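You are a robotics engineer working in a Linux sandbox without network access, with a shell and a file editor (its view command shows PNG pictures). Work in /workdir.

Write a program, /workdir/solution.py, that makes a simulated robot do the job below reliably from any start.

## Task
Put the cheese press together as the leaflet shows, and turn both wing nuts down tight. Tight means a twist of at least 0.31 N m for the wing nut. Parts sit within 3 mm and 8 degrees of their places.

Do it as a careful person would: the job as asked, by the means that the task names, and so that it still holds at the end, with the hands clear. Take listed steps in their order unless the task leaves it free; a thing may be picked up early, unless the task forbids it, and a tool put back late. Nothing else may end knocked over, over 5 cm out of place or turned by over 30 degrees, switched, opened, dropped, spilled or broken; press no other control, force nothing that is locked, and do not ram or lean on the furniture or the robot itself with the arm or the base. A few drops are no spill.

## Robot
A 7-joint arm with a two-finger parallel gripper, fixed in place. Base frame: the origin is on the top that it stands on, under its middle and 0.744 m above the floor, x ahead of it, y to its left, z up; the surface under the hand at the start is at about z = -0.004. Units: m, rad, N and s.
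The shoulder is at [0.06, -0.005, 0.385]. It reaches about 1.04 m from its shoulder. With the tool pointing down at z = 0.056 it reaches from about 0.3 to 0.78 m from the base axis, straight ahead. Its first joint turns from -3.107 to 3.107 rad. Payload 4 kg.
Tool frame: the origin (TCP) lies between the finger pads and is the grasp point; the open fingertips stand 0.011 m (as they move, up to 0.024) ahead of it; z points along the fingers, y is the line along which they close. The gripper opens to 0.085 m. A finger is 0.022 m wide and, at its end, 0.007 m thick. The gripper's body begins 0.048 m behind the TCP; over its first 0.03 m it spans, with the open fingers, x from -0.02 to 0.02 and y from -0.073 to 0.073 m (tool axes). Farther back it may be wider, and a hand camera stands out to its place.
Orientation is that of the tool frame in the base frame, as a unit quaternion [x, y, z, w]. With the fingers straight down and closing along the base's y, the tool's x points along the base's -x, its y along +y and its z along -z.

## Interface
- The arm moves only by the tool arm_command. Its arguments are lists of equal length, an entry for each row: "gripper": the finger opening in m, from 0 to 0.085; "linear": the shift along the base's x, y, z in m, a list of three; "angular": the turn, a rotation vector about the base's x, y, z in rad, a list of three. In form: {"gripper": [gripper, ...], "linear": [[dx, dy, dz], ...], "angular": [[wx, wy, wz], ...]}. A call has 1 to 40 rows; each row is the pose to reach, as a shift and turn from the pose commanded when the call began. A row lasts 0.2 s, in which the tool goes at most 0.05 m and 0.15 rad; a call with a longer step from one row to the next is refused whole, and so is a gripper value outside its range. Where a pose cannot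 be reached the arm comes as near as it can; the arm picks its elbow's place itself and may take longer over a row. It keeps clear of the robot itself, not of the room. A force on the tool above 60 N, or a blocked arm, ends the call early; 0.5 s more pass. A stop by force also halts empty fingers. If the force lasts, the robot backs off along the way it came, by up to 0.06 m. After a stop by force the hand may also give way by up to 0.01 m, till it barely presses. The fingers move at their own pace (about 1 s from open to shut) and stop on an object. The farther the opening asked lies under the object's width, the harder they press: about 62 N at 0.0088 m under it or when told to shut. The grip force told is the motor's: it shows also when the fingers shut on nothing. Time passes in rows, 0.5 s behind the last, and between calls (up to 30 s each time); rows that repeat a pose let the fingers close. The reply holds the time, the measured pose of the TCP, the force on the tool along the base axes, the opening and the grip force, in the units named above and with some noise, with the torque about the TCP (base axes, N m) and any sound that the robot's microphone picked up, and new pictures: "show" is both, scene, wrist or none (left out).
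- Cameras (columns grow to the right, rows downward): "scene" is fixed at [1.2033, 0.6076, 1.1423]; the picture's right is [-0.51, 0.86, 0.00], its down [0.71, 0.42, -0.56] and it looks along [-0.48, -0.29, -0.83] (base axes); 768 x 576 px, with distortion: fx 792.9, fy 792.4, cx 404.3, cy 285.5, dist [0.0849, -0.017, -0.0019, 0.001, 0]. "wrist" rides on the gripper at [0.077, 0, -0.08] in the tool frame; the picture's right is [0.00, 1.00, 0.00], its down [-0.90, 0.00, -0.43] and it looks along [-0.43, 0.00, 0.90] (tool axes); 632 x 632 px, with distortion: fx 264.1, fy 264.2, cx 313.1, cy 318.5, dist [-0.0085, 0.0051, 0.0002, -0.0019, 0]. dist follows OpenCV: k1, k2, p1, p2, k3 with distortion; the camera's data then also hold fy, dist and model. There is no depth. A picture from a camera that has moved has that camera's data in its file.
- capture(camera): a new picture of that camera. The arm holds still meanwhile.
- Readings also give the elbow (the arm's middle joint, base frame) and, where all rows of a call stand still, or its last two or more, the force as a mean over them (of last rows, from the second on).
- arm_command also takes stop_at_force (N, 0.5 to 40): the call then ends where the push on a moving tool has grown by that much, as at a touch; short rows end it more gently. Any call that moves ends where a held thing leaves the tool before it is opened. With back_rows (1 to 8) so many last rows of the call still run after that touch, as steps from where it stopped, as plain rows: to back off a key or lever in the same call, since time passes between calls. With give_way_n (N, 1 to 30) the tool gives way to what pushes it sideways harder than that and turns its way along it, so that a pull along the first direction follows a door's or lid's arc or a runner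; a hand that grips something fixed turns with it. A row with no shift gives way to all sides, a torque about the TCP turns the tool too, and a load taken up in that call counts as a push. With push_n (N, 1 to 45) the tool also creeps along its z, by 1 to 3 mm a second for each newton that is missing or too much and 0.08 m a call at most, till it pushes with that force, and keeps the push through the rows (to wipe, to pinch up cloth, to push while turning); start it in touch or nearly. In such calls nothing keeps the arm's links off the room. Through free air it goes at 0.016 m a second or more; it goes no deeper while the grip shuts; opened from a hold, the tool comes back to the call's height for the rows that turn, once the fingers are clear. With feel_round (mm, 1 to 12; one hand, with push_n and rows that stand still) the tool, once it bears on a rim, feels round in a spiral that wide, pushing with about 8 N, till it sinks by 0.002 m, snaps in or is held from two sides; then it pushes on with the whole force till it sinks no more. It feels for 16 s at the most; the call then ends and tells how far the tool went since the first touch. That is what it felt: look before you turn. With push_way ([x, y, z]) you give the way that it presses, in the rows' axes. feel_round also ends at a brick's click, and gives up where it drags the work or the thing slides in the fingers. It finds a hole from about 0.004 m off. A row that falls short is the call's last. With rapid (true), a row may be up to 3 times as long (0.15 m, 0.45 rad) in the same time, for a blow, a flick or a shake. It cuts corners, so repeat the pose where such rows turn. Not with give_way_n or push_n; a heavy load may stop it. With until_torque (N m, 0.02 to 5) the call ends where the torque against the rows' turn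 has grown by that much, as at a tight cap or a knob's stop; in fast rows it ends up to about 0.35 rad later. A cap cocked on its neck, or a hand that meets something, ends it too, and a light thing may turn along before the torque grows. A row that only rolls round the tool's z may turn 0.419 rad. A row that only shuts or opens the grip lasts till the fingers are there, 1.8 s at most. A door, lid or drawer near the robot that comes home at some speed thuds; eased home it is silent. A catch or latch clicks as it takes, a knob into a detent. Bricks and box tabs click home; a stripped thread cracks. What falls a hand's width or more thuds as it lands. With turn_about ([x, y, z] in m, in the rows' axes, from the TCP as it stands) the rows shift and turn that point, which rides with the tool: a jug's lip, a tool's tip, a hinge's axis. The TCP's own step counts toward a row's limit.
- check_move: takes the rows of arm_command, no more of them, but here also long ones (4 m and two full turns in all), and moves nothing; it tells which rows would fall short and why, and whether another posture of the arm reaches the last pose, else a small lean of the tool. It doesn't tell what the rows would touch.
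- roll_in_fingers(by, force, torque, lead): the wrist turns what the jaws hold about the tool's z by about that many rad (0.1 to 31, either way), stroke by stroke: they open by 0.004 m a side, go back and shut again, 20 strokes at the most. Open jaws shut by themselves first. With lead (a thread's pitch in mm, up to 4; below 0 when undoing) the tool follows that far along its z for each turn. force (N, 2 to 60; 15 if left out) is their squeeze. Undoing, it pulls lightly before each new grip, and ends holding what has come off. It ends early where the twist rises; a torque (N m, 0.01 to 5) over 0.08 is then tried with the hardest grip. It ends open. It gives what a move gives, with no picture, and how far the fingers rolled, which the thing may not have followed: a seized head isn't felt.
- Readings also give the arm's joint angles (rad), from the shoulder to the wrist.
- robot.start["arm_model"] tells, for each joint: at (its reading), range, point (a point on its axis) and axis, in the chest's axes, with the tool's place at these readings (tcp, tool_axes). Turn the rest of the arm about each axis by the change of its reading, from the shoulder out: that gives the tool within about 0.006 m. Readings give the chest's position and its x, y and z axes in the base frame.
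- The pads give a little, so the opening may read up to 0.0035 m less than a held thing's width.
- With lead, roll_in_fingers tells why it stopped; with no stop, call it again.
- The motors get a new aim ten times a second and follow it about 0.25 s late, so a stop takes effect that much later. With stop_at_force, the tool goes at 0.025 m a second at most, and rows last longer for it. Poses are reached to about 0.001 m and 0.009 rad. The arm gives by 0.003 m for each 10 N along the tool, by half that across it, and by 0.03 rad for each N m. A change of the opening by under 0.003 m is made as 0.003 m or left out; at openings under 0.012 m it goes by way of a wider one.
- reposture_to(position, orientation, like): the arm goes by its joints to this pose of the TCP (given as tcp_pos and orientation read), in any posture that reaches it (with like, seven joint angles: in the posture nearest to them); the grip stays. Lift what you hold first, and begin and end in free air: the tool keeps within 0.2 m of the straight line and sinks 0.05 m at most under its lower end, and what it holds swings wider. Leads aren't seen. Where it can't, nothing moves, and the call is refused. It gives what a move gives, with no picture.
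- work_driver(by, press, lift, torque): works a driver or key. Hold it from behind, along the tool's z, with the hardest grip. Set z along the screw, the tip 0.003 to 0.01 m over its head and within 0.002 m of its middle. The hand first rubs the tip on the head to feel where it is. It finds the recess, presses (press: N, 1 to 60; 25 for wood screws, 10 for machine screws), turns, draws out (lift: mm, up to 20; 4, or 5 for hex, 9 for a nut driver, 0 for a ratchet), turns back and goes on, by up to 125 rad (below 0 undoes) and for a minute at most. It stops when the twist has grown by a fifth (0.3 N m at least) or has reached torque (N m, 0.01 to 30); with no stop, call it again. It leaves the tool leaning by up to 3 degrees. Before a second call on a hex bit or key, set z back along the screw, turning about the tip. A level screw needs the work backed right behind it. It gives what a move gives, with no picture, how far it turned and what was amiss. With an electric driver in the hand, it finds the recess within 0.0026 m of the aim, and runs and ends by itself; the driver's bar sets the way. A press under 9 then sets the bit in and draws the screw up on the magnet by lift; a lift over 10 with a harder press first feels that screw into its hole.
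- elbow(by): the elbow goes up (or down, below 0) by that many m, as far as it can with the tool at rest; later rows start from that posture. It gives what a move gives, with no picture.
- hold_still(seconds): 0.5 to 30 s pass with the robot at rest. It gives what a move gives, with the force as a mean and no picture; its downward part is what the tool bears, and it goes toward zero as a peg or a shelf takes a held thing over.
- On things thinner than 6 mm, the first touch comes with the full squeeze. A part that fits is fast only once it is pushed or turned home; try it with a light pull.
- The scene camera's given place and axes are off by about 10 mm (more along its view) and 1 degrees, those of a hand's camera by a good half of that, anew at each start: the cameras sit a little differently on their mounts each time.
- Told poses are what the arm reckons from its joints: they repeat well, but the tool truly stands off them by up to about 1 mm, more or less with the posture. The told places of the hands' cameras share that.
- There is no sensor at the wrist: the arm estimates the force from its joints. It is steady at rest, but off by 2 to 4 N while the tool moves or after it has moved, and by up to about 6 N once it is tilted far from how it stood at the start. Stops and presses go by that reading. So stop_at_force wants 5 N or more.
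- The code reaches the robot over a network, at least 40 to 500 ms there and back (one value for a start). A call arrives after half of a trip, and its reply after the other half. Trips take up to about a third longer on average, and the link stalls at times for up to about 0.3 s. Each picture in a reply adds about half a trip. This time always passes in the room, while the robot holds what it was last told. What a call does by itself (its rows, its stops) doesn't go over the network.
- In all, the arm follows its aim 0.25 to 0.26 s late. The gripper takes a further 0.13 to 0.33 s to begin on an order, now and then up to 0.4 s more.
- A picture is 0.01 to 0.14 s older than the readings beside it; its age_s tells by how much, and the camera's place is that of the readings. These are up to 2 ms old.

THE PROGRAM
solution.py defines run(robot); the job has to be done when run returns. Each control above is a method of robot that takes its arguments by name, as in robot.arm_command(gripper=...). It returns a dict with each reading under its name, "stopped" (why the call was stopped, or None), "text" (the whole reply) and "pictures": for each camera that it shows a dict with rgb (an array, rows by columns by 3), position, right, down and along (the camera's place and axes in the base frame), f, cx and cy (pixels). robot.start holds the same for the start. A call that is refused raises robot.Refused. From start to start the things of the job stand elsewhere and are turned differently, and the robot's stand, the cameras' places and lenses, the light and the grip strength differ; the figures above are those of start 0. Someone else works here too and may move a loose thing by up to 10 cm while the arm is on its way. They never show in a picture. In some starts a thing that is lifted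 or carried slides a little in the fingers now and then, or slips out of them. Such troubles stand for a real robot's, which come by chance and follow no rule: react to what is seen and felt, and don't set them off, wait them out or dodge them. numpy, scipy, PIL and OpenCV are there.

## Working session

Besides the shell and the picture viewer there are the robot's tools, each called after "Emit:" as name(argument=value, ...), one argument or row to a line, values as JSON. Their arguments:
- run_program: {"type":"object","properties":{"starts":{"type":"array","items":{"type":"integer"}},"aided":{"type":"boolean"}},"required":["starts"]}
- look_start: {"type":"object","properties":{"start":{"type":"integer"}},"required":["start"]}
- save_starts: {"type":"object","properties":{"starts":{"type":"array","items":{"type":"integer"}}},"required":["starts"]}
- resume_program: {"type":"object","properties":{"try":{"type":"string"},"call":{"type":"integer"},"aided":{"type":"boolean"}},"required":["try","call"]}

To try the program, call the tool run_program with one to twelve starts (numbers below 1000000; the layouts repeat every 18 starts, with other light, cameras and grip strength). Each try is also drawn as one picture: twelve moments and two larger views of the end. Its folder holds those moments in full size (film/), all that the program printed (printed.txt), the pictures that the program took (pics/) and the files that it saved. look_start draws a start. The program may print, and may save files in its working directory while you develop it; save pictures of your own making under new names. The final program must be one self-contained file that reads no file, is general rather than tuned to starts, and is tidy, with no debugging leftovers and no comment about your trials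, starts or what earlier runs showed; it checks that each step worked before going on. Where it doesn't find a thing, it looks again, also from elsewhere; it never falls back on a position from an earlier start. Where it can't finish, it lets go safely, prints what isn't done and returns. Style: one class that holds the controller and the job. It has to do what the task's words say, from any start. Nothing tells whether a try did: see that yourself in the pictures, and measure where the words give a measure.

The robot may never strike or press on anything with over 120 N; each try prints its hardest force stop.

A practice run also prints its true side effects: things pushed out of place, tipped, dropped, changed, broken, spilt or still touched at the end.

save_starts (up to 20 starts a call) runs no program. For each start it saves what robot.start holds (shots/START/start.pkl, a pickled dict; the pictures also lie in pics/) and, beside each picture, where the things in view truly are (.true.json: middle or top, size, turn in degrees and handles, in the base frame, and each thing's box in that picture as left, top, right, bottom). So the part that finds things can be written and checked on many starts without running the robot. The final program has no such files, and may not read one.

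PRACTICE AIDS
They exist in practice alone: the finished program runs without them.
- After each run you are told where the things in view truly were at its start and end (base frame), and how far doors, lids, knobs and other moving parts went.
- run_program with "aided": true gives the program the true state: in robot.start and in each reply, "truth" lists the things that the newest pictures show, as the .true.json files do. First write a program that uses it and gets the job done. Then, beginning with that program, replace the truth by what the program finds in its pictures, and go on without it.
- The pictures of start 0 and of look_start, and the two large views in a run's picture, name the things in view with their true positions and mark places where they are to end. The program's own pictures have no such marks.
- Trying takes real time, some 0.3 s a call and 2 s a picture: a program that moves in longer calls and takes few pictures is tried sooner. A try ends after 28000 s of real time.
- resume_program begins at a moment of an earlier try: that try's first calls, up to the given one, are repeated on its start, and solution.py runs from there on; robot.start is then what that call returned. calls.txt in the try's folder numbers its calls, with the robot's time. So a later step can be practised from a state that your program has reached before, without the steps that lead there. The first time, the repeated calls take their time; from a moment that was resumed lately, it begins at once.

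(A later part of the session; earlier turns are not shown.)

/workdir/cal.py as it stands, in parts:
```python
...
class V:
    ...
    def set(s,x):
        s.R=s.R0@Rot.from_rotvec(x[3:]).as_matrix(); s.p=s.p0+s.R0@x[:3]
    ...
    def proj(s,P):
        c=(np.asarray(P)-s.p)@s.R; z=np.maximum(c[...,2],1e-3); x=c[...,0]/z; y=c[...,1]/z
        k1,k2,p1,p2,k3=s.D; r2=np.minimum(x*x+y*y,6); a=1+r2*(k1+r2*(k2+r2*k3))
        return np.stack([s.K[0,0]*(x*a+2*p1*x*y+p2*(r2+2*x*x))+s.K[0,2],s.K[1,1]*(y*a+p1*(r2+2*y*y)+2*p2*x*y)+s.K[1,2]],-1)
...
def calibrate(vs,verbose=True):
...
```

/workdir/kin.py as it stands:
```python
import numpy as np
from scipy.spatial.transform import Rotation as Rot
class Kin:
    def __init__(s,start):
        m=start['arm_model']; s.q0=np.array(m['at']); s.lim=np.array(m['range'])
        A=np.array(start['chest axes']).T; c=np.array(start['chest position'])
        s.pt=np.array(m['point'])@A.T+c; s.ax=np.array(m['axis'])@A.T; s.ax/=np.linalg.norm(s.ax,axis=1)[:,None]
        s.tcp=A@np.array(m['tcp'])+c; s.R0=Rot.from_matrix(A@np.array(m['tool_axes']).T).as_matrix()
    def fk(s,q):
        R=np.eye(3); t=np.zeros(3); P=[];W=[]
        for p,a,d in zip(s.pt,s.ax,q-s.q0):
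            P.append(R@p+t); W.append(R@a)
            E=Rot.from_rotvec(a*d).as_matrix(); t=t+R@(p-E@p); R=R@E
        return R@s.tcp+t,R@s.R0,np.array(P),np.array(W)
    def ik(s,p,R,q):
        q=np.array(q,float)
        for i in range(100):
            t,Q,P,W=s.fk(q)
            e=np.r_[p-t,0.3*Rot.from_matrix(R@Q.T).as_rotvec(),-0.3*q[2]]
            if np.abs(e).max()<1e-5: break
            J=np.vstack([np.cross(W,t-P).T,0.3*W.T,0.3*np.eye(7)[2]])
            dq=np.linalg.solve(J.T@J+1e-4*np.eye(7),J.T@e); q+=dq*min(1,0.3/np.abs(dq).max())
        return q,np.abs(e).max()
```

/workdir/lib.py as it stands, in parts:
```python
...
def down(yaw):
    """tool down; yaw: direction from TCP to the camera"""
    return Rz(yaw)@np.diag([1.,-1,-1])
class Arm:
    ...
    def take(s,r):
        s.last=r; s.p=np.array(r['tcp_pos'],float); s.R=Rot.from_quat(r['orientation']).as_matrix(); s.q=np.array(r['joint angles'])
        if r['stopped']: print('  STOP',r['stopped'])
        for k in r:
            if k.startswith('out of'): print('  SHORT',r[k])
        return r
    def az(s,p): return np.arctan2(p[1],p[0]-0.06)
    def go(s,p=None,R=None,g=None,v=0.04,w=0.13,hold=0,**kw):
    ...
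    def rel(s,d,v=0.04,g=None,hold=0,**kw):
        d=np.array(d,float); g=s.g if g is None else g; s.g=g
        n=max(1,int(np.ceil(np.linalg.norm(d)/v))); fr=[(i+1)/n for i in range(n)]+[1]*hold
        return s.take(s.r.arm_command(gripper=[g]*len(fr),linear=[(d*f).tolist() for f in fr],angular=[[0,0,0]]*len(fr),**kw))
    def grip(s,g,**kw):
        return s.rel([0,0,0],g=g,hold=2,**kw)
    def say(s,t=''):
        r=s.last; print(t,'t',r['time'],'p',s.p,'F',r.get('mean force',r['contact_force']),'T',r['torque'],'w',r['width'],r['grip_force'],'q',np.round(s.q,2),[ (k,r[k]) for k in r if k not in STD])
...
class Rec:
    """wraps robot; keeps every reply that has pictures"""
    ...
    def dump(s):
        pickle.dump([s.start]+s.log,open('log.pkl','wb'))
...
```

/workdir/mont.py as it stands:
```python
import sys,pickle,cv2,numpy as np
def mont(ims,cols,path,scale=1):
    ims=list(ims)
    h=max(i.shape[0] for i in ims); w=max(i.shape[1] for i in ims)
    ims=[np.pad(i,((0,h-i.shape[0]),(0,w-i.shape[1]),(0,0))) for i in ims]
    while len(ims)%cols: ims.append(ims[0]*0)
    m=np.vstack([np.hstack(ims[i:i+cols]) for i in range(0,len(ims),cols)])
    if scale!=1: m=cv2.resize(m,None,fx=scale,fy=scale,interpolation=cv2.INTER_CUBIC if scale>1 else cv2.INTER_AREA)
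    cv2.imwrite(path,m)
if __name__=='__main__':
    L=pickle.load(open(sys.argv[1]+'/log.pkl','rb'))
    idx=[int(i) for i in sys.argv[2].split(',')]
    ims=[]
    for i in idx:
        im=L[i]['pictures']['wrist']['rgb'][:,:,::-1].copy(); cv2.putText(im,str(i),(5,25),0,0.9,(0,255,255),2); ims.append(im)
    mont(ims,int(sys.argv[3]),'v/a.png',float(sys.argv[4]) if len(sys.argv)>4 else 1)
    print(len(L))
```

```bash
cd /workdir; cat runs/005_start10/printed.txt | head; cat > prof.py <<'EOF'
from cal import *
from mont import mont
from scipy.optimize import minimize
L=pickle.load(open('runs/005_start10/log.pkl','rb'))
vs=[V(r['pictures']['wrist']) for r in L]
x,_,_=calibrate(vs[1:11])
for v in vs:
    v.set(x); f=cv2.GaussianBlur(np.sqrt(v.rgb.astype(np.float32)*255),(0,0),0.6)
    gx=cv2.Scharr(f,-1,1,0)/32; gy=cv2.Scharr(f,-1,0,1)/32
    v.T=np.dstack([(gx*gx).sum(2),(gx*gy).sum(2),(gy*gy).sum(2)]); v.T[375:]=0
def ev(c,rs,zs,views,n=48):
    a=np.linspace(0,2*np.pi,n,endpoint=False); tot=0; cnt=1e-9
    R,Z,A=np.meshgrid(rs,zs,a)
    P=np.stack([c[0]+R*np.cos(A),c[1]+R*np.sin(A),Z],-1); T=np.stack([-np.sin(A),np.cos(A),0*A],-1)
    for v in views:
        u=v.proj(P); t=v.proj(P+1e-4*T)-u; t/=np.linalg.norm(t,axis=-1,keepdims=True)+1e-12
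        uu=u.reshape(len(zs),-1,2).astype(np.float32)
        G=cv2.remap(v.T,uu[...,0],uu[...,1],cv2.INTER_LINEAR).reshape(*R.shape,3)
        g=np.sqrt(np.maximum(G[...,0]*t[...,1]**2-2*G[...,1]*t[...,0]*t[...,1]+G[...,2]*t[...,0]**2,0))
        ok=(u[...,0]>0)&(u[...,0]<632)&(u[...,1]>0)&(u[...,1]<375)
        tot=tot+(g/(g+25)*ok).sum(-1); cnt=cnt+ok.sum(-1)
    return tot/cnt
if __name__=='__main__':
    z0=-0.003; ims=[]
    for name,rm,zm in [('whey pan',.066,.03),('cheese mould',.055,.08),('follower disc',.05,.06),('pusher block',.03,.095),('thrust collar',.016,.016),('coil spring',.016,.045),('wing nut',.016,.025),('cheese press stand',.07,.04)]:
        o=[o for o in L[0]['truth'] if o['name']==name][0 if name!='coil spring' else 1]; c=np.array(o['centre'][:2])
        views=sorted(vs[11:],key=lambda v:np.linalg.norm(v.p[:2]-c))[:9]
        if name=='cheese press stand': views=vs[11:15]+vs[15:21]
        rs=np.arange(0.001,rm,0.00025); zs=np.arange(-0.002,zm,0.00025)+z0
        E=ev(c,rs[::2],zs[::2],views); i,j=np.unravel_index(E.argmax(),E.shape)
        r=minimize(lambda q:-ev(q[:2]/1e3,q[2:3]/1e3,q[3:]/1e3,views,96)[0,0],np.r_[c,rs[2*j],zs[2*i]]*1e3,method='Nelder-Mead',options=dict(initial_simplex=np.r_[c,rs[2*j],zs[2*i]]*1e3+np.vstack([np.zeros(4),np.eye(4)*.7])))
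        c=r.x[:2]/1e3; E=ev(c,rs,zs,views)
        pk=(E==cv2.dilate(E,np.ones((9,5))))&(E>0.45*E.max())
        print(name,o['centre'][:2],c,sorted([(round(float(E[i,j]),2),round(float(rs[j])*1e3,2),round(float(zs[i]-z0)*1e3,2)) for i,j in zip(*np.nonzero(pk))],reverse=True)[:9])
        im=cv2.applyColorMap((E[::-1]/E.max()*255).astype(np.uint8),cv2.COLORMAP_INFERNO); k=2 if rm>.02 and zm<.09 else (1.6 if zm>.09 else 3)
        ims.append(cv2.resize(im,None,fx=k,fy=k))
    mont(ims,4,'v/a.png',0.8)
EOF
python3 prof.py
```

```text
[-0.4767 -3.883  -7.1625] [0.0097 0.3404 0.1649] 1998 0.5730730730730731 0.5467528777368746
whey pan [0.591, 0.083] [0.5925 0.0831] [(0.53, 50.25, 10.0), (0.5, 58.0, 20.5), (0.48, 5.5, 13.0), (0.44, 60.5, 20.0), (0.42, 49.75, 1.5), (0.39, 11.25, 13.5), (0.34, 12.25, 6.75), (0.33, 1.0, 26.0), (0.33, 1.0, 23.0)]
cheese mould [0.602, -0.045] [ 0.602  -0.0452] [(0.51, 45.25, 69.25), (0.5, 47.0, 70.25), (0.37, 47.75, 3.0), (0.3, 48.25, 17.0), (0.27, 48.25, 28.5), (0.25, 48.25, 38.5), (0.25, 41.5, 51.25), (0.24, 44.0, 6.0)]
follower disc [0.722, -0.025] [ 0.7229 -0.0246] [(0.52, 43.75, 9.0), (0.37, 12.0, 51.75), (0.33, 14.25, 48.25), (0.24, 14.5, 10.5)]
pusher block [0.7, 0.069] [0.6998 0.0691] [(0.38, 21.75, 76.5), (0.32, 6.25, 86.0), (0.28, 7.75, 84.0), (0.25, 8.25, 77.25), (0.24, 22.25, 4.25), (0.23, 6.5, 83.0), (0.21, 5.25, 72.75), (0.2, 2.0, 76.5), (0.19, 9.25, 90.0)]
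thrust collar [0.765, 0.063] [0.7654 0.063 ] [(0.6, 5.25, 9.25), (0.46, 11.25, 9.75), (0.39, 10.75, 0.0), (0.33, 1.0, 1.0), (0.3, 8.0, 3.25), (0.3, 6.0, 0.75), (0.28, 8.25, 14.75)]
coil spring [0.797, -0.046] [ 0.798 -0.046] [(0.54, 6.0, 37.25), (0.49, 4.5, 32.25), (0.43, 6.5, 29.5), (0.43, 5.75, 27.5), (0.42, 8.5, 30.25), (0.42, 5.0, 26.0), (0.41, 8.5, 27.75), (0.41, 7.75, 26.0), (0.4, 8.0, 20.75)]
wing nut [0.698, -0.087] [ 0.6987 -0.0874] [(0.71, 5.0, 12.5), (0.46, 3.25, 6.0), (0.39, 8.5, 12.25), (0.36, 2.5, 19.5), (0.34, 1.0, 18.75), (0.33, 9.25, 0.5)]
cheese press stand [0.397, 0.02] [0.3972 0.0196] [(0.46, 61.5, 34.25)]
```

View /workdir/v/a.png

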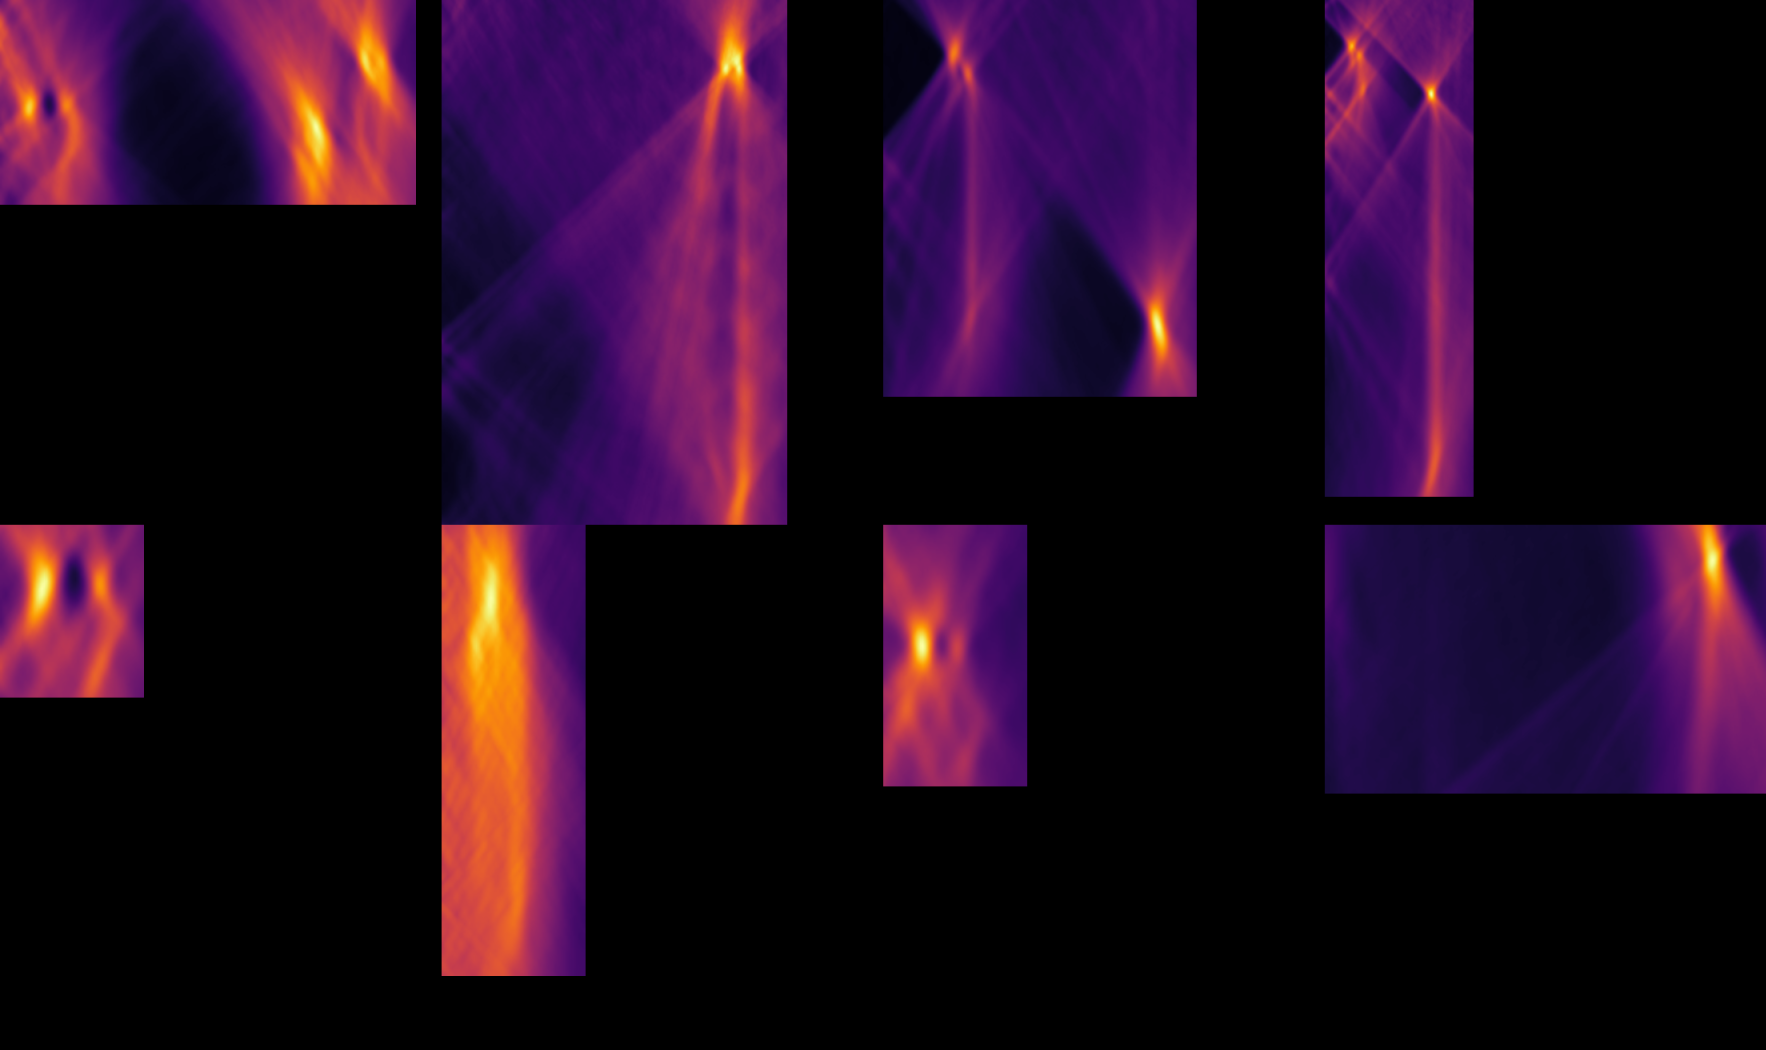

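```bash
cd /workdir; cat > prof2.py <<'EOF'
from prof import *
z0=-0.003
def opt(c,r,z,views):
    x0=np.r_[c,r,z]*1e3
    o=minimize(lambda q:-ev(q[:2]/1e3,q[2:3]/1e3,q[3:]/1e3,views,64)[0,0],x0,method='Nelder-Mead',options=dict(initial_simplex=x0+np.vstack([np.zeros(4),np.eye(4)*.8])))
    return o.x-[0,0,0,z0*1e3],-o.fun
def near(c,n=7): return sorted(vs[11:],key=lambda v:np.linalg.norm(v.p[:2]-c))[:n]
for name,offs,h in [('pressure bar',(-.091,0,.091),.018),('top bar',(-.091,.091),.0105),('cheese press stand',(-.091,.091),.202)]:
    o=[o for o in L[0]['truth'] if o['name']==name][0]; u=np.array([np.cos(np.radians(o['yaw'])),np.sin(np.radians(o['yaw']))]); P=[]
    for d in offs:
        best=max((opt(np.array(o['centre'][:2])+u*(d+e),.0035 if h>.1 else (.008 if d==0 else .0055),z0+h,vs[11:15] if h>.1 else near(np.array(o['centre'][:2])+u*d)) for e in (-.004,-.002,0,.002,.004)),key=lambda t:t[1])
        print(name,best); P.append(best[0][:2])
    print(np.linalg.norm(P[0]-P[-1])/2,(P[0]+P[-1])/2,np.degrees(np.arctan2(*(P[-1]-P[0])[::-1])))
def ortho(v,O,ex,ey,w,h,ppm):
    X,Y=np.meshgrid((np.arange(int(2*w*ppm))/ppm-w),(h-np.arange(int(2*h*ppm))/ppm))
    uv=v.proj(O+X[...,None]*ex+Y[...,None]*ey).astype(np.float32)
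    return cv2.remap(v.rgb[:,:,::-1],uv[...,0],uv[...,1],cv2.INTER_CUBIC)
def grid(im,w,h,ppm,st):
    im=im.copy()
    for x in np.arange(-20,21)*st:
        for y in np.arange(-20,21)*st: cv2.circle(im,(int((x+w)*ppm),int((h-y)*ppm)),3 if x==0 or y==0 else 1,(255,0,255),-1)
    return im
ims=[]
c=np.array([0.6987,-0.0874,z0+0.0012+0.01]); ex=np.array([np.cos(.087),np.sin(.087),0]); ey=np.array([-ex[1],ex[0],0])
sel=sorted(vs[11:],key=lambda v:-abs((v.p-c)@ey)/np.linalg.norm(v.p-c)**1.6*(v.proj(c)[1]<400)*(20<v.proj(c)[0]<610)*(v.proj(c)[1]>20))[:3]
for v in sel: ims.append(grid(ortho(v,c+ey*0.0013*np.sign((v.p-c)@ey),ex,np.array([0,0,1.]),.03,.02,10000),.03,.02,10000,.005))
sel=sorted(vs[11:],key=lambda v:np.linalg.norm((v.p-c)[:2]))[:2]
for v in sel: ims.append(grid(ortho(v,c+[0,0,.01],ex,ey,.03,.02,10000),.03,.02,10000,.005))
ex=np.array([np.cos(.087),np.sin(.087),0])
ims.append(grid(ortho(vs[12],np.array([.3972,.0196,z0+.0342]),ex,ey,.135,.09,2200),.135,.09,2200,.01))
mont(ims,3,'v/a.png')
EOF
python3 prof2.py
```

```text
[-0.4767 -3.883  -7.1625] [0.0097 0.3404 0.1649] 1998 0.5730730730730731 0.5467528777368746
pressure bar (array([807.4491, 196.8894,   5.4166,  18.9033]), np.float64(0.7761272900767738))
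pressure bar (array([818.6961, 107.4987,   8.3078,  18.735 ]), np.float64(0.7114456385284363))
pressure bar (array([829.9984,  18.5006,   5.4255,  18.7955]), np.float64(0.6965063875221639))
89.90415968650076 [818.7238 107.695 ] -82.79573287652428
top bar (array([ 658.8605, -131.8957,    5.3531,   10.1824]), np.float64(0.7313713616512835))
top bar (array([ 838.4806, -125.2754,    5.4315,   11.4089]), np.float64(0.7337629946051921))
89.87102566010702 [ 748.6705 -128.5856] 2.110819848728259
cheese press stand (array([485.2857,  27.9612,   4.0868, 201.5789]), np.float64(0.48930377597056035))
cheese press stand (array([307.8543,  10.2215,   4.0223, 201.4047]), np.float64(0.39645330424520103))
89.15798694547527 [396.57    19.0914] -174.29052008446462
```

View /workdir/v/a.png

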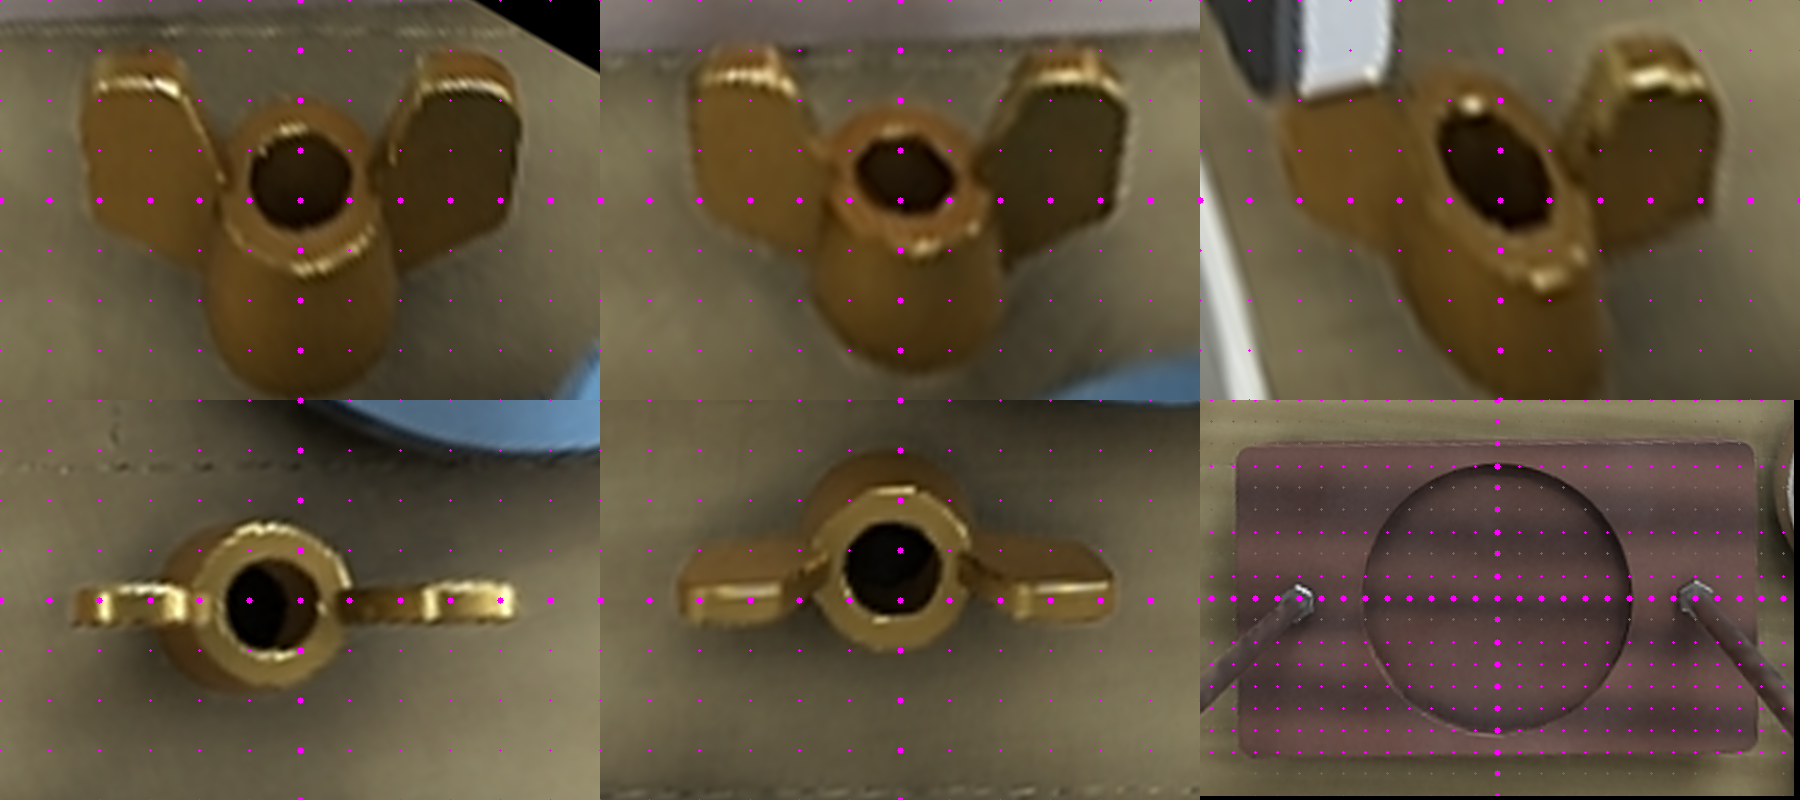

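```bash
cd /workdir; cat > exp1.py <<'EOF'
from lib import *
z0=-0.0028
def tip(w): return 0.0105+np.sqrt(0.0568**2-(0.03706-(0.085-w)/2)**2)-0.04303
ST=np.array([0.3970,0.0194]); SY=np.radians(5.7); U=np.array([np.cos(SY),np.sin(SY)])
def dirv(a): return np.array([np.cos(a),np.sin(a)])
def fine(a,p,R,**k):
    a.go(p,R,hold=2)
    for i in range(3):
        if np.linalg.norm((a.p-p)[:2])<0.0004: break
        a.go(p,R,hold=1)
    if k: a.take(a.r.capture(camera='wrist')) if False else a.rel([0,0,0],**k)
def pick(a,xy,ztip,w,yaw,op,sq=0.0088,up=0.14):
    R=down(yaw); z=z0+ztip+tip(w)
    a.go([*xy,max(up,a.p[2])],R,g=op); fine(a,np.r_[xy,z+0.03],R)
    a.go([*xy,z],R,v=0.005,stop_at_force=10); a.say('down')
    a.grip(max(0,w-sq)); a.say('grip')
    a.go([*xy,up],R,hold=2,show='both'); a.say('lifted')
def put(a,xy,yaw,zh,dz,op,via=0.3,f=8):
    R=down(yaw)
    a.go([a.p[0],a.p[1],max(via,a.p[2])]); a.go([*xy,via],R); fine(a,np.r_[xy,zh],R,show='wrist'); a.say('hover')
    a.rel([0,0,-dz],v=0.004,stop_at_force=f); a.rel([0,0,0],hold=2,show='wrist'); a.say('down')
    a.grip(op); a.say('open'); a.go([a.p[0],a.p[1],via],hold=2,show='both')
    for o in a.last['truth']:
        if np.linalg.norm(np.array(o['centre'][:2])-ST)<0.13: print('    ',o['name'],o['centre'],o['tilt'],o['foot_top_z'])
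def stack(a):
    c=np.array([0.55,0.1,0.3]); az=a.az(c)
    q,e=a.K.ik(c,down(az),[az,0.6,0,1.5,0,1.0,0])
    a.take(a.r.reposture_to(position=c.tolist(),orientation=Rot.from_matrix(down(az)).as_quat().tolist(),like=q.tolist()))
    print('collar'); pick(a,[0.5915,0.083],0.005,0.022,0.1,0.04,sq=0.004)
    put(a,[0.55,0.22],0.3,0.04,0.03,0.04,via=0.1)
    print('pan'); al=1.1; pick(a,np.array([0.5915,0.083])+0.0593*dirv(al),0.010,0.003,al-np.pi/2,0.016)
    al=SY+np.radians(120); put(a,ST+0.0593*dirv(al),al-np.pi/2,z0+0.033+0.034+0.008,0.03,0.014)
    print('mould'); al=2.2; pick(a,np.array([0.602,-0.0452])+0.0462*dirv(al),0.068-0.022,0.003,al-np.pi/2,0.025,up=0.2)
    al=SY+np.radians(120); put(a,ST+0.0462*dirv(al),al-np.pi/2,z0+0.05+0.07+0.004,0.04,0.02,via=0.33)
    print('follower'); pick(a,[0.7229,-0.0246],0.032,0.028,0.0,0.05,up=0.16)
    put(a,ST,SY+1.57,z0+0.105+0.032+0.024,0.09,0.038,via=0.3)
    print('pusher'); pick(a,[0.6998,0.0691],0.05,0.043,0.0,0.065,up=0.2)
    put(a,ST,SY+1.57,z0+0.095+0.05+0.022,0.07,0.056,via=0.33)
EOF
cat > solution.py <<'EOF'
import sys,os; sys.path.insert(0,'/workdir')
from exp1 import *
def run(robot):
    robot=Rec(robot)
    a=Arm(robot)
    try: stack(a)
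    finally: robot.dump()
EOF
```

```text
(no output)
```

Emit:
run_program(
  starts=[10],
  aided=true,
)

```text
start 10: the program ran to its end; ended at 157 s after 85 calls; force stops 0; side effects: none; picture: runs/006_start10/film.png
truly, at the start (base frame, m): cheese press stand middle [0.397, 0.02, 0.098], turned -175.0 degrees; whey pan middle [0.591, 0.083, 0.007], turned -175.0 degrees; cheese mould middle [0.602, -0.045, 0.031], turned 4.0 degrees; follower disc middle [0.722, -0.025, 0.022], turned -175.0 degrees; pusher block middle [0.7, 0.069, 0.04], turned -94.0 degrees; pressure bar middle [0.818, 0.108, 0.006], turned -83.0 degrees; top bar middle [0.748, -0.129, 0.002], turned 2.0 degrees; coil spring middle [0.529, -0.13, 0.016], turned -27.0 degrees; thrust collar middle [0.765, 0.063, 0.002], turned 66.0 degrees; coil spring middle [0.797, -0.046, 0.016], turned -109.0 degrees; thrust collar middle [0.591, 0.083, 0.005], turned 95.0 degrees; wing nut middle [0.698, -0.087, 0.009], turned 5.0 degrees; wing nut middle [0.71, 0.146, 0.004], turned 120.0 degrees; cheese press leaflet middle [0.407, -0.28, 0.126], turned -174.0 degrees
truly, at the end (base frame, m): cheese press stand middle [0.397, 0.02, 0.098], turned -175.0 degrees; whey pan middle [0.396, 0.019, 0.036], turned -112.0 degrees; cheese mould middle [0.396, 0.019, 0.065], turned 2.0 degrees; follower disc middle [0.396, 0.02, 0.059], turned -79.0 degrees; pusher block middle [0.397, 0.02, 0.085], turned 1.0 degrees; pressure bar middle [0.818, 0.108, 0.006], turned -83.0 degrees; top bar middle [0.748, -0.129, 0.002], turned 2.0 degrees; coil spring middle [0.529, -0.13, 0.016], turned -27.0 degrees; thrust collar middle [0.765, 0.063, 0.002], turned 66.0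 degrees; coil spring middle [0.797, -0.046, 0.016], turned -109.0 degrees; thrust collar middle [0.55, 0.22, 0.002], turned 107.0 degrees; wing nut middle [0.698, -0.087, 0.009], turned 5.0 degrees; wing nut middle [0.71, 0.146, 0.004], turned 120.0 degrees; cheese press leaflet middle [0.407, -0.28, 0.126], turned -174.0 degrees
, -0.11] w 0.05 0.1 q [-0.01  1.23  0.08  0.89 -0.09  1.03  0.08] []
grip t 103.0 p [ 0.7231 -0.0247  0.0523] F [-1.0, 0.88, 1.37] T [0.01, -0.33, -0.05] w 0.0284 74.9 q [-0.01  1.23  0.08  0.89 -0.09  1.03  0.08] []
lifted t 104.7 p [ 0.7229 -0.0246  0.1609] F [-0.4, 2.02, 1.38] T [-0.41, -0.11, -0.1] w 0.0284 75.2 q [-0.01  1.07  0.08  0.88 -0.08  1.19  0.07] []
hover t 112.2 p [0.3972 0.0196 0.158 ] F [0.57, 2.85, 2.38] T [-0.32, -0.05, 0.03] w 0.0284 75.2 q [-0.11  0.52 -0.22  2.19  0.26  0.46  1.35] []
  STOP stopped in row 20: the force on the tool changed by as much as was asked; the commanded pose now lies on the row's line, as far along as the tool got
down t 118.2 p [0.3971 0.02   0.089 ] F [0.12, 0.58, 3.7] T [-0.05, -0.17, 0.04] w 0.0284 74.6 q [-0.01  0.71 -0.1   2.22  0.33  0.22  1.28] []
open t 119.9 p [0.3971 0.02   0.0889] F [0.3, 0.7, 2.98] T [-0.1, -0.14, 0.06] w 0.0376 0.1 q [-0.01  0.71 -0.1   2.22  0.33  0.22  1.28] []
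     cheese press stand [0.397, 0.02, 0.098] 0 [-0.003, 0.198]
     whey pan [0.396, 0.019, 0.036] 0 [0.027, 0.046]
     cheese mould [0.396, 0.019, 0.065] 0 [0.03, 0.099]
     follower disc [0.397, 0.019, 0.059] 0 [0.034, 0.085]
pusher
down t 133.2 p [0.6995 0.0691 0.068 ] F [0.9, 1.5, 1.7] T [-0.21, 0.11, -0.01] w 0.0648 0.1 q [ 0.13  1.15  0.05  1.02 -0.06  0.97 -0.08] []
grip t 135.3 p [0.6993 0.069  0.0687] F [1.52, -0.37, 2.29] T [0.13, 0.19, -0.02] w 0.0436 60.7 q [ 0.13  1.15  0.05  1.03 -0.06  0.96 -0.07] []
lifted t 137.1 p [0.7001 0.0691 0.2003] F [0.61, 1.44, 0.45] T [-0.03, 0.13, -0.02] w 0.0436 60.6 q [ 0.13  0.98  0.06  0.94 -0.05  1.22 -0.08] []
hover t 148.0 p [0.3966 0.0193 0.1643] F [1.3, 2.98, -0.26] T [-0.43, 0.2, -0.11] w 0.0436 60.6 q [-0.12  0.51 -0.24  2.18  0.26  0.48  1.36] []
  STOP stopped in row 15: the force on the tool changed by as much as was asked; the commanded pose now lies on the row's line, as far along as the tool got
down t 152.9 p [0.3974 0.0197 0.1135] F [0.34, 3.01, 1.92] T [-0.38, -0.09, 0.0] w 0.0436 60.5 q [-0.06  0.64 -0.16  2.22  0.32  0.3   1.31] []
open t 154.8 p [0.3974 0.0197 0.1134] F [0.29, 2.88, 1.78] T [-0.42, -0.08, 0.01] w 0.0556 0.1 q [-0.06  0.64 -0.16  2.22  0.32  0.3   1.31] []
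     cheese press stand [0.397, 0.02, 0.098] 0 [-0.003, 0.198]
     whey pan [0.396, 0.019, 0.036] 0 [0.027, 0.046]
     cheese mould [0.396, 0.019, 0.065] 0 [0.03, 0.099]
     follower disc [0.396, 0.02, 0.059] 0 [0.034, 0.085]
     pusher block [0.397, 0.02, 0.085] 0 [0.043, 0.127]
```

```bash
cd /workdir; cut -c1-130 runs/006_start10/printed.txt | head -40; python3 - <<'EOF'
import pickle
from mont import *
L=pickle.load(open('runs/006_start10/log.pkl','rb'))
print([ (i,list(r['pictures'])) for i,r in enumerate(L)])
mont([L[i]['pictures']['wrist']['rgb'][130:560,60:572,::-1] for i in (2,5,8,9,14,15,20,21,26,27,28,25)],4,'v/a.png',0.92)
EOF
```

```text
collar
down t 14.3 p [0.5915 0.083  0.0269] F [1.1, 0.3, 4.3] T [-0.05, 0.12, -0.02] w 0.0396 0.1 q [ 0.17  1.04  0.02  1.51 -0.02  0.59 
grip t 16.4 p [0.5917 0.083  0.0268] F [1.07, 0.31, 4.26] T [-0.06, 0.11, -0.01] w 0.0228 30.7 q [ 0.17  1.04  0.02  1.51 -0.02  0
lifted t 18.0 p [0.592  0.0832 0.14  ] F [0.11, 1.49, 0.88] T [-0.37, -0.15, -0.11] w 0.0228 30.1 q [ 0.17  0.83  0.02  1.5  -0.01
hover t 26.0 p [0.5498 0.2202 0.04  ] F [1.48, 1.03, 2.15] T [-0.1, 0.06, -0.07] w 0.0228 29.5 q [ 0.42  1.01 -0.01  1.52  0.02  0
  STOP stopped in row 7: the force on the tool changed by as much as was asked; the commanded pose now lies on the row's line, as 
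down t 29.4 p [0.5502 0.2201 0.0231] F [-2.2, 2.59, 1.31] T [-0.47, -0.25, 0.05] w 0.0228 30.4 q [ 0.42  1.05 -0.01  1.51  0.02  0
open t 31.4 p [0.5503 0.2201 0.023 ] F [-2.23, 2.58, 1.14] T [-0.47, -0.25, 0.03] w 0.0396 0.1 q [ 0.42  1.05 -0.01  1.51  0.02  0
     cheese press stand [0.397, 0.02, 0.098] 0 [-0.003, 0.198]
pan
down t 40.4 p [0.6189 0.1357 0.0315] F [1.7, 2.3, 4.1] T [-0.33, 0.06, 0.03] w 0.0156 0.0 q [ 0.31  1.09  0.15  1.36 -0.21  0.71 -
grip t 42.4 p [0.6191 0.1353 0.0316] F [-0.77, 1.44, 5.69] T [-0.33, 0.01, 0.01] w 0.0036 71.6 q [ 0.31  1.09  0.15  1.36 -0.21  0
lifted t 44.1 p [0.6179 0.1358 0.1398] F [-0.71, 1.62, -0.26] T [-0.01, -0.17, -0.13] w 0.0036 71.1 q [ 0.33  0.9   0.17  1.35 -0.
hover t 54.6 p [0.3621 0.0673 0.072 ] F [1.3, -0.11, 0.51] T [0.08, 0.04, -0.12] w 0.0036 71.0 q [0.22 0.74 0.   2.32 0.06 0.08 0.
  STOP stopped in row 5: the force on the tool changed by as much as was asked; the commanded pose now lies on the row's line, as 
down t 57.6 p [0.3623 0.0677 0.0604] F [-1.91, 0.61, 2.82] T [-0.03, -0.2, -0.01] w 0.0036 71.5 q [0.22 0.78 0.   2.32 0.06 0.04 0
open t 59.3 p [0.3622 0.0677 0.0603] F [-1.54, 0.79, 2.69] T [-0.08, -0.24, -0.01] w 0.014 0.0 q [0.22 0.78 0.   2.32 0.06 0.04 0.
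     cheese press stand [0.397, 0.02, 0.098] 0 [-0.003, 0.198]
     whey pan [0.396, 0.019, 0.036] 0 [0.027, 0.046]
mould
down t 72.3 p [ 0.5743 -0.0081  0.0677] F [-0.4, 2.9, 0.3] T [-0.43, -0.18, -0.05] w 0.0248 0.1 q [-0.03  0.93 -0.02  1.62  0.02  
grip t 74.5 p [ 0.5742 -0.0078  0.0678] F [-0.42, 2.79, 0.47] T [-0.44, -0.18, -0.03] w 0.004 71.9 q [-0.03  0.93 -0.02  1.62  0.0
lifted t 76.4 p [ 0.5747 -0.0084  0.2002] F [-0.2, 1.65, 0.16] T [-0.08, -0.05, -0.1] w 0.004 71.9 q [-0.02  0.7   0.    1.55  0. 
hover t 83.3 p [0.3701 0.0571 0.1214] F [-0.22, 0.69, -0.38] T [0.0, -0.11, -0.01] w 0.004 72.0 q [ 0.16  0.59 -0.03  2.29  0.08  
  STOP stopped in row 7: the force on the tool changed by as much as was asked; the commanded pose now lies on the row's line, as 
down t 86.8 p [0.3703 0.057  0.1004] F [0.37, 1.45, 2.04] T [-0.36, -0.18, -0.13] w 0.004 72.0 q [ 0.17  0.65 -0.02  2.3   0.08  0
open t 88.5 p [0.3703 0.057  0.1003] F [0.45, 1.45, 1.74] T [-0.39, -0.2, -0.13] w 0.02 0.0 q [ 0.17  0.65 -0.02  2.3   0.08  0.18
     cheese press stand [0.397, 0.02, 0.098] 0 [-0.003, 0.198]
     whey pan [0.396, 0.019, 0.036] 0 [0.027, 0.046]
     cheese mould [0.396, 0.019, 0.065] 0 [0.031, 0.099]
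follower
down t 100.5 p [ 0.7231 -0.0248  0.0524] F [-1.0, 0.7, 1.3] T [-0.05, -0.25, -0.11] w 0.05 0.1 q [-0.01  1.23  0.08  0.89 -0.09  1
grip t 103.0 p [ 0.7231 -0.0247  0.0523] F [-1.0, 0.88, 1.37] T [0.01, -0.33, -0.05] w 0.0284 74.9 q [-0.01  1.23  0.08  0.89 -0.0
lifted t 104.7 p [ 0.7229 -0.0246  0.1609] F [-0.4, 2.02, 1.38] T [-0.41, -0.11, -0.1] w 0.0284 75.2 q [-0.01  1.07  0.08  0.88 -0
hover t 112.2 p [0.3972 0.0196 0.158 ] F [0.57, 2.85, 2.38] T [-0.32, -0.05, 0.03] w 0.0284 75.2 q [-0.11  0.52 -0.22  2.19  0.26 
  STOP stopped in row 20: the force on the tool changed by as much as was asked; the commanded pose now lies on the row's line, as
down t 118.2 p [0.3971 0.02   0.089 ] F [0.12, 0.58, 3.7] T [-0.05, -0.17, 0.04] w 0.0284 74.6 q [-0.01  0.71 -0.1   2.22  0.33  0
open t 119.9 p [0.3971 0.02   0.0889] F [0.3, 0.7, 2.98] T [-0.1, -0.14, 0.06] w 0.0376 0.1 q [-0.01  0.71 -0.1   2.22  0.33  0.22
     cheese press stand [0.397, 0.02, 0.098] 0 [-0.003, 0.198]
     whey pan [0.396, 0.019, 0.036] 0 [0.027, 0.046]
[(0, ['scene', 'wrist']), (1, ['scene', 'wrist']), (2, ['wrist']), (3, ['wrist']), (4, ['scene', 'wrist']), (5, ['scene', 'wrist']), (6, ['wrist']), (7, ['wrist']), (8, ['scene', 'wrist']), (9, ['scene', 'wrist']), (10, ['wrist']), (11, ['wrist']), (12, ['scene', 'wrist']), (13, ['scene', 'wrist']), (14, ['wrist']), (15, ['wrist']), (16, ['scene', 'wrist']), (17, ['scene', 'wrist']), (18, ['wrist']), (19, ['wrist']), (20, ['scene', 'wrist'])]Traceback (most recent call last):
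  File "<stdin>", line 5, in <module>
IndexError: list index out of range
```

View /workdir/v/a.png

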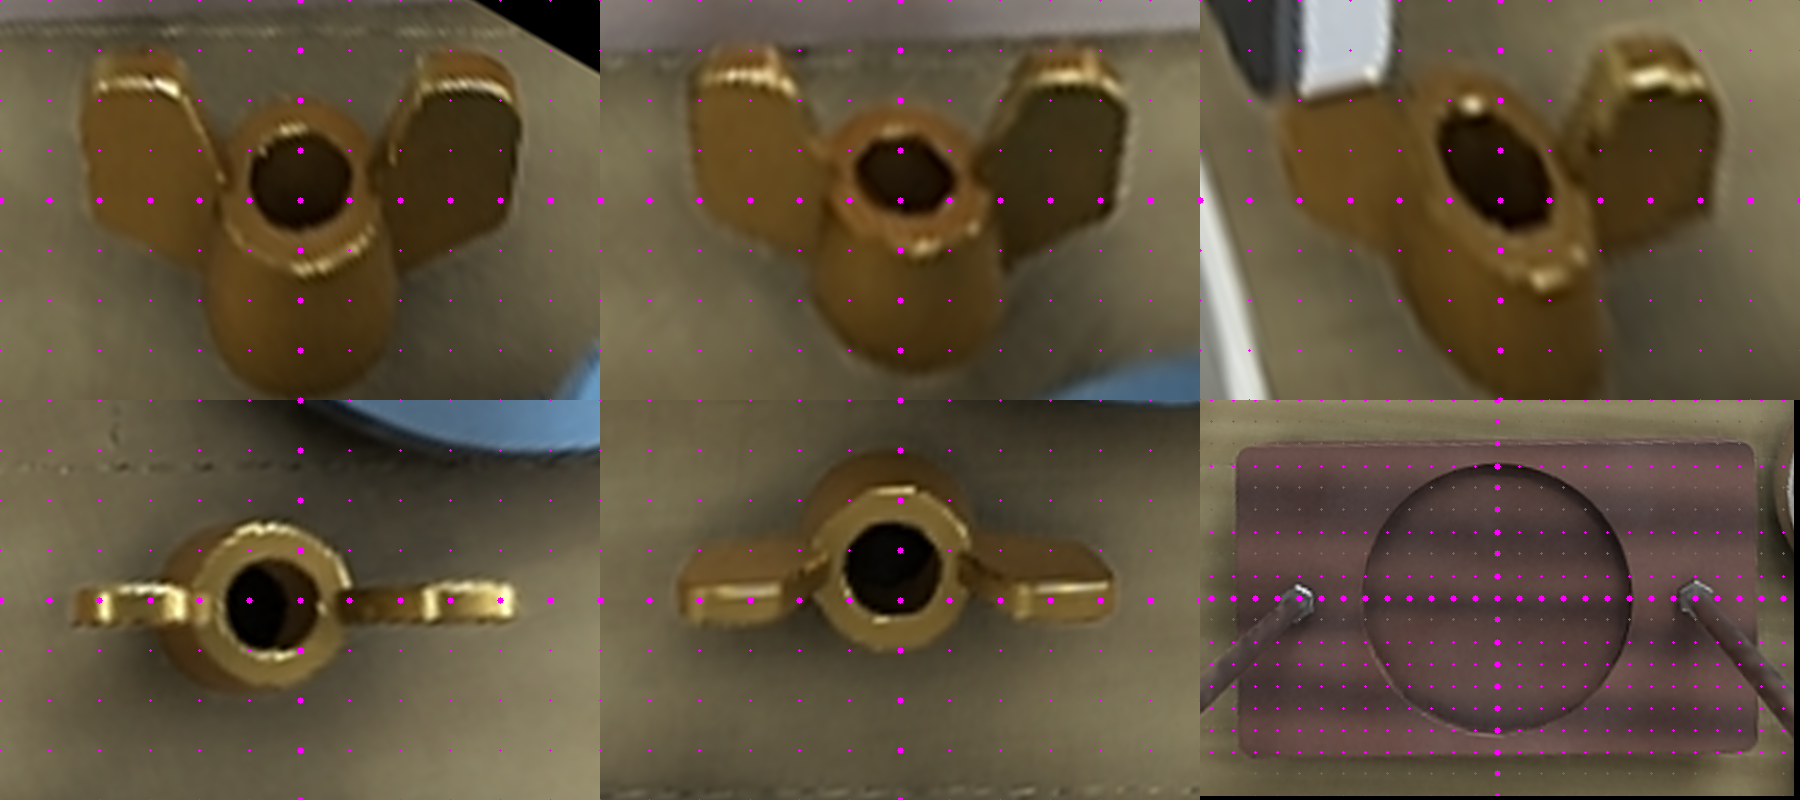

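```bash
cd /workdir; python3 - <<'EOF'
import pickle
from mont import *
L=pickle.load(open('runs/006_start10/log.pkl','rb'))
mont([L[i]['pictures']['wrist']['rgb'][180:580,60:572,::-1] for i in (2,5,6,7,10,11,14,15,18,19,20,16)],4,'v/a.png',0.92)
EOF
```

```text
(no output)
```

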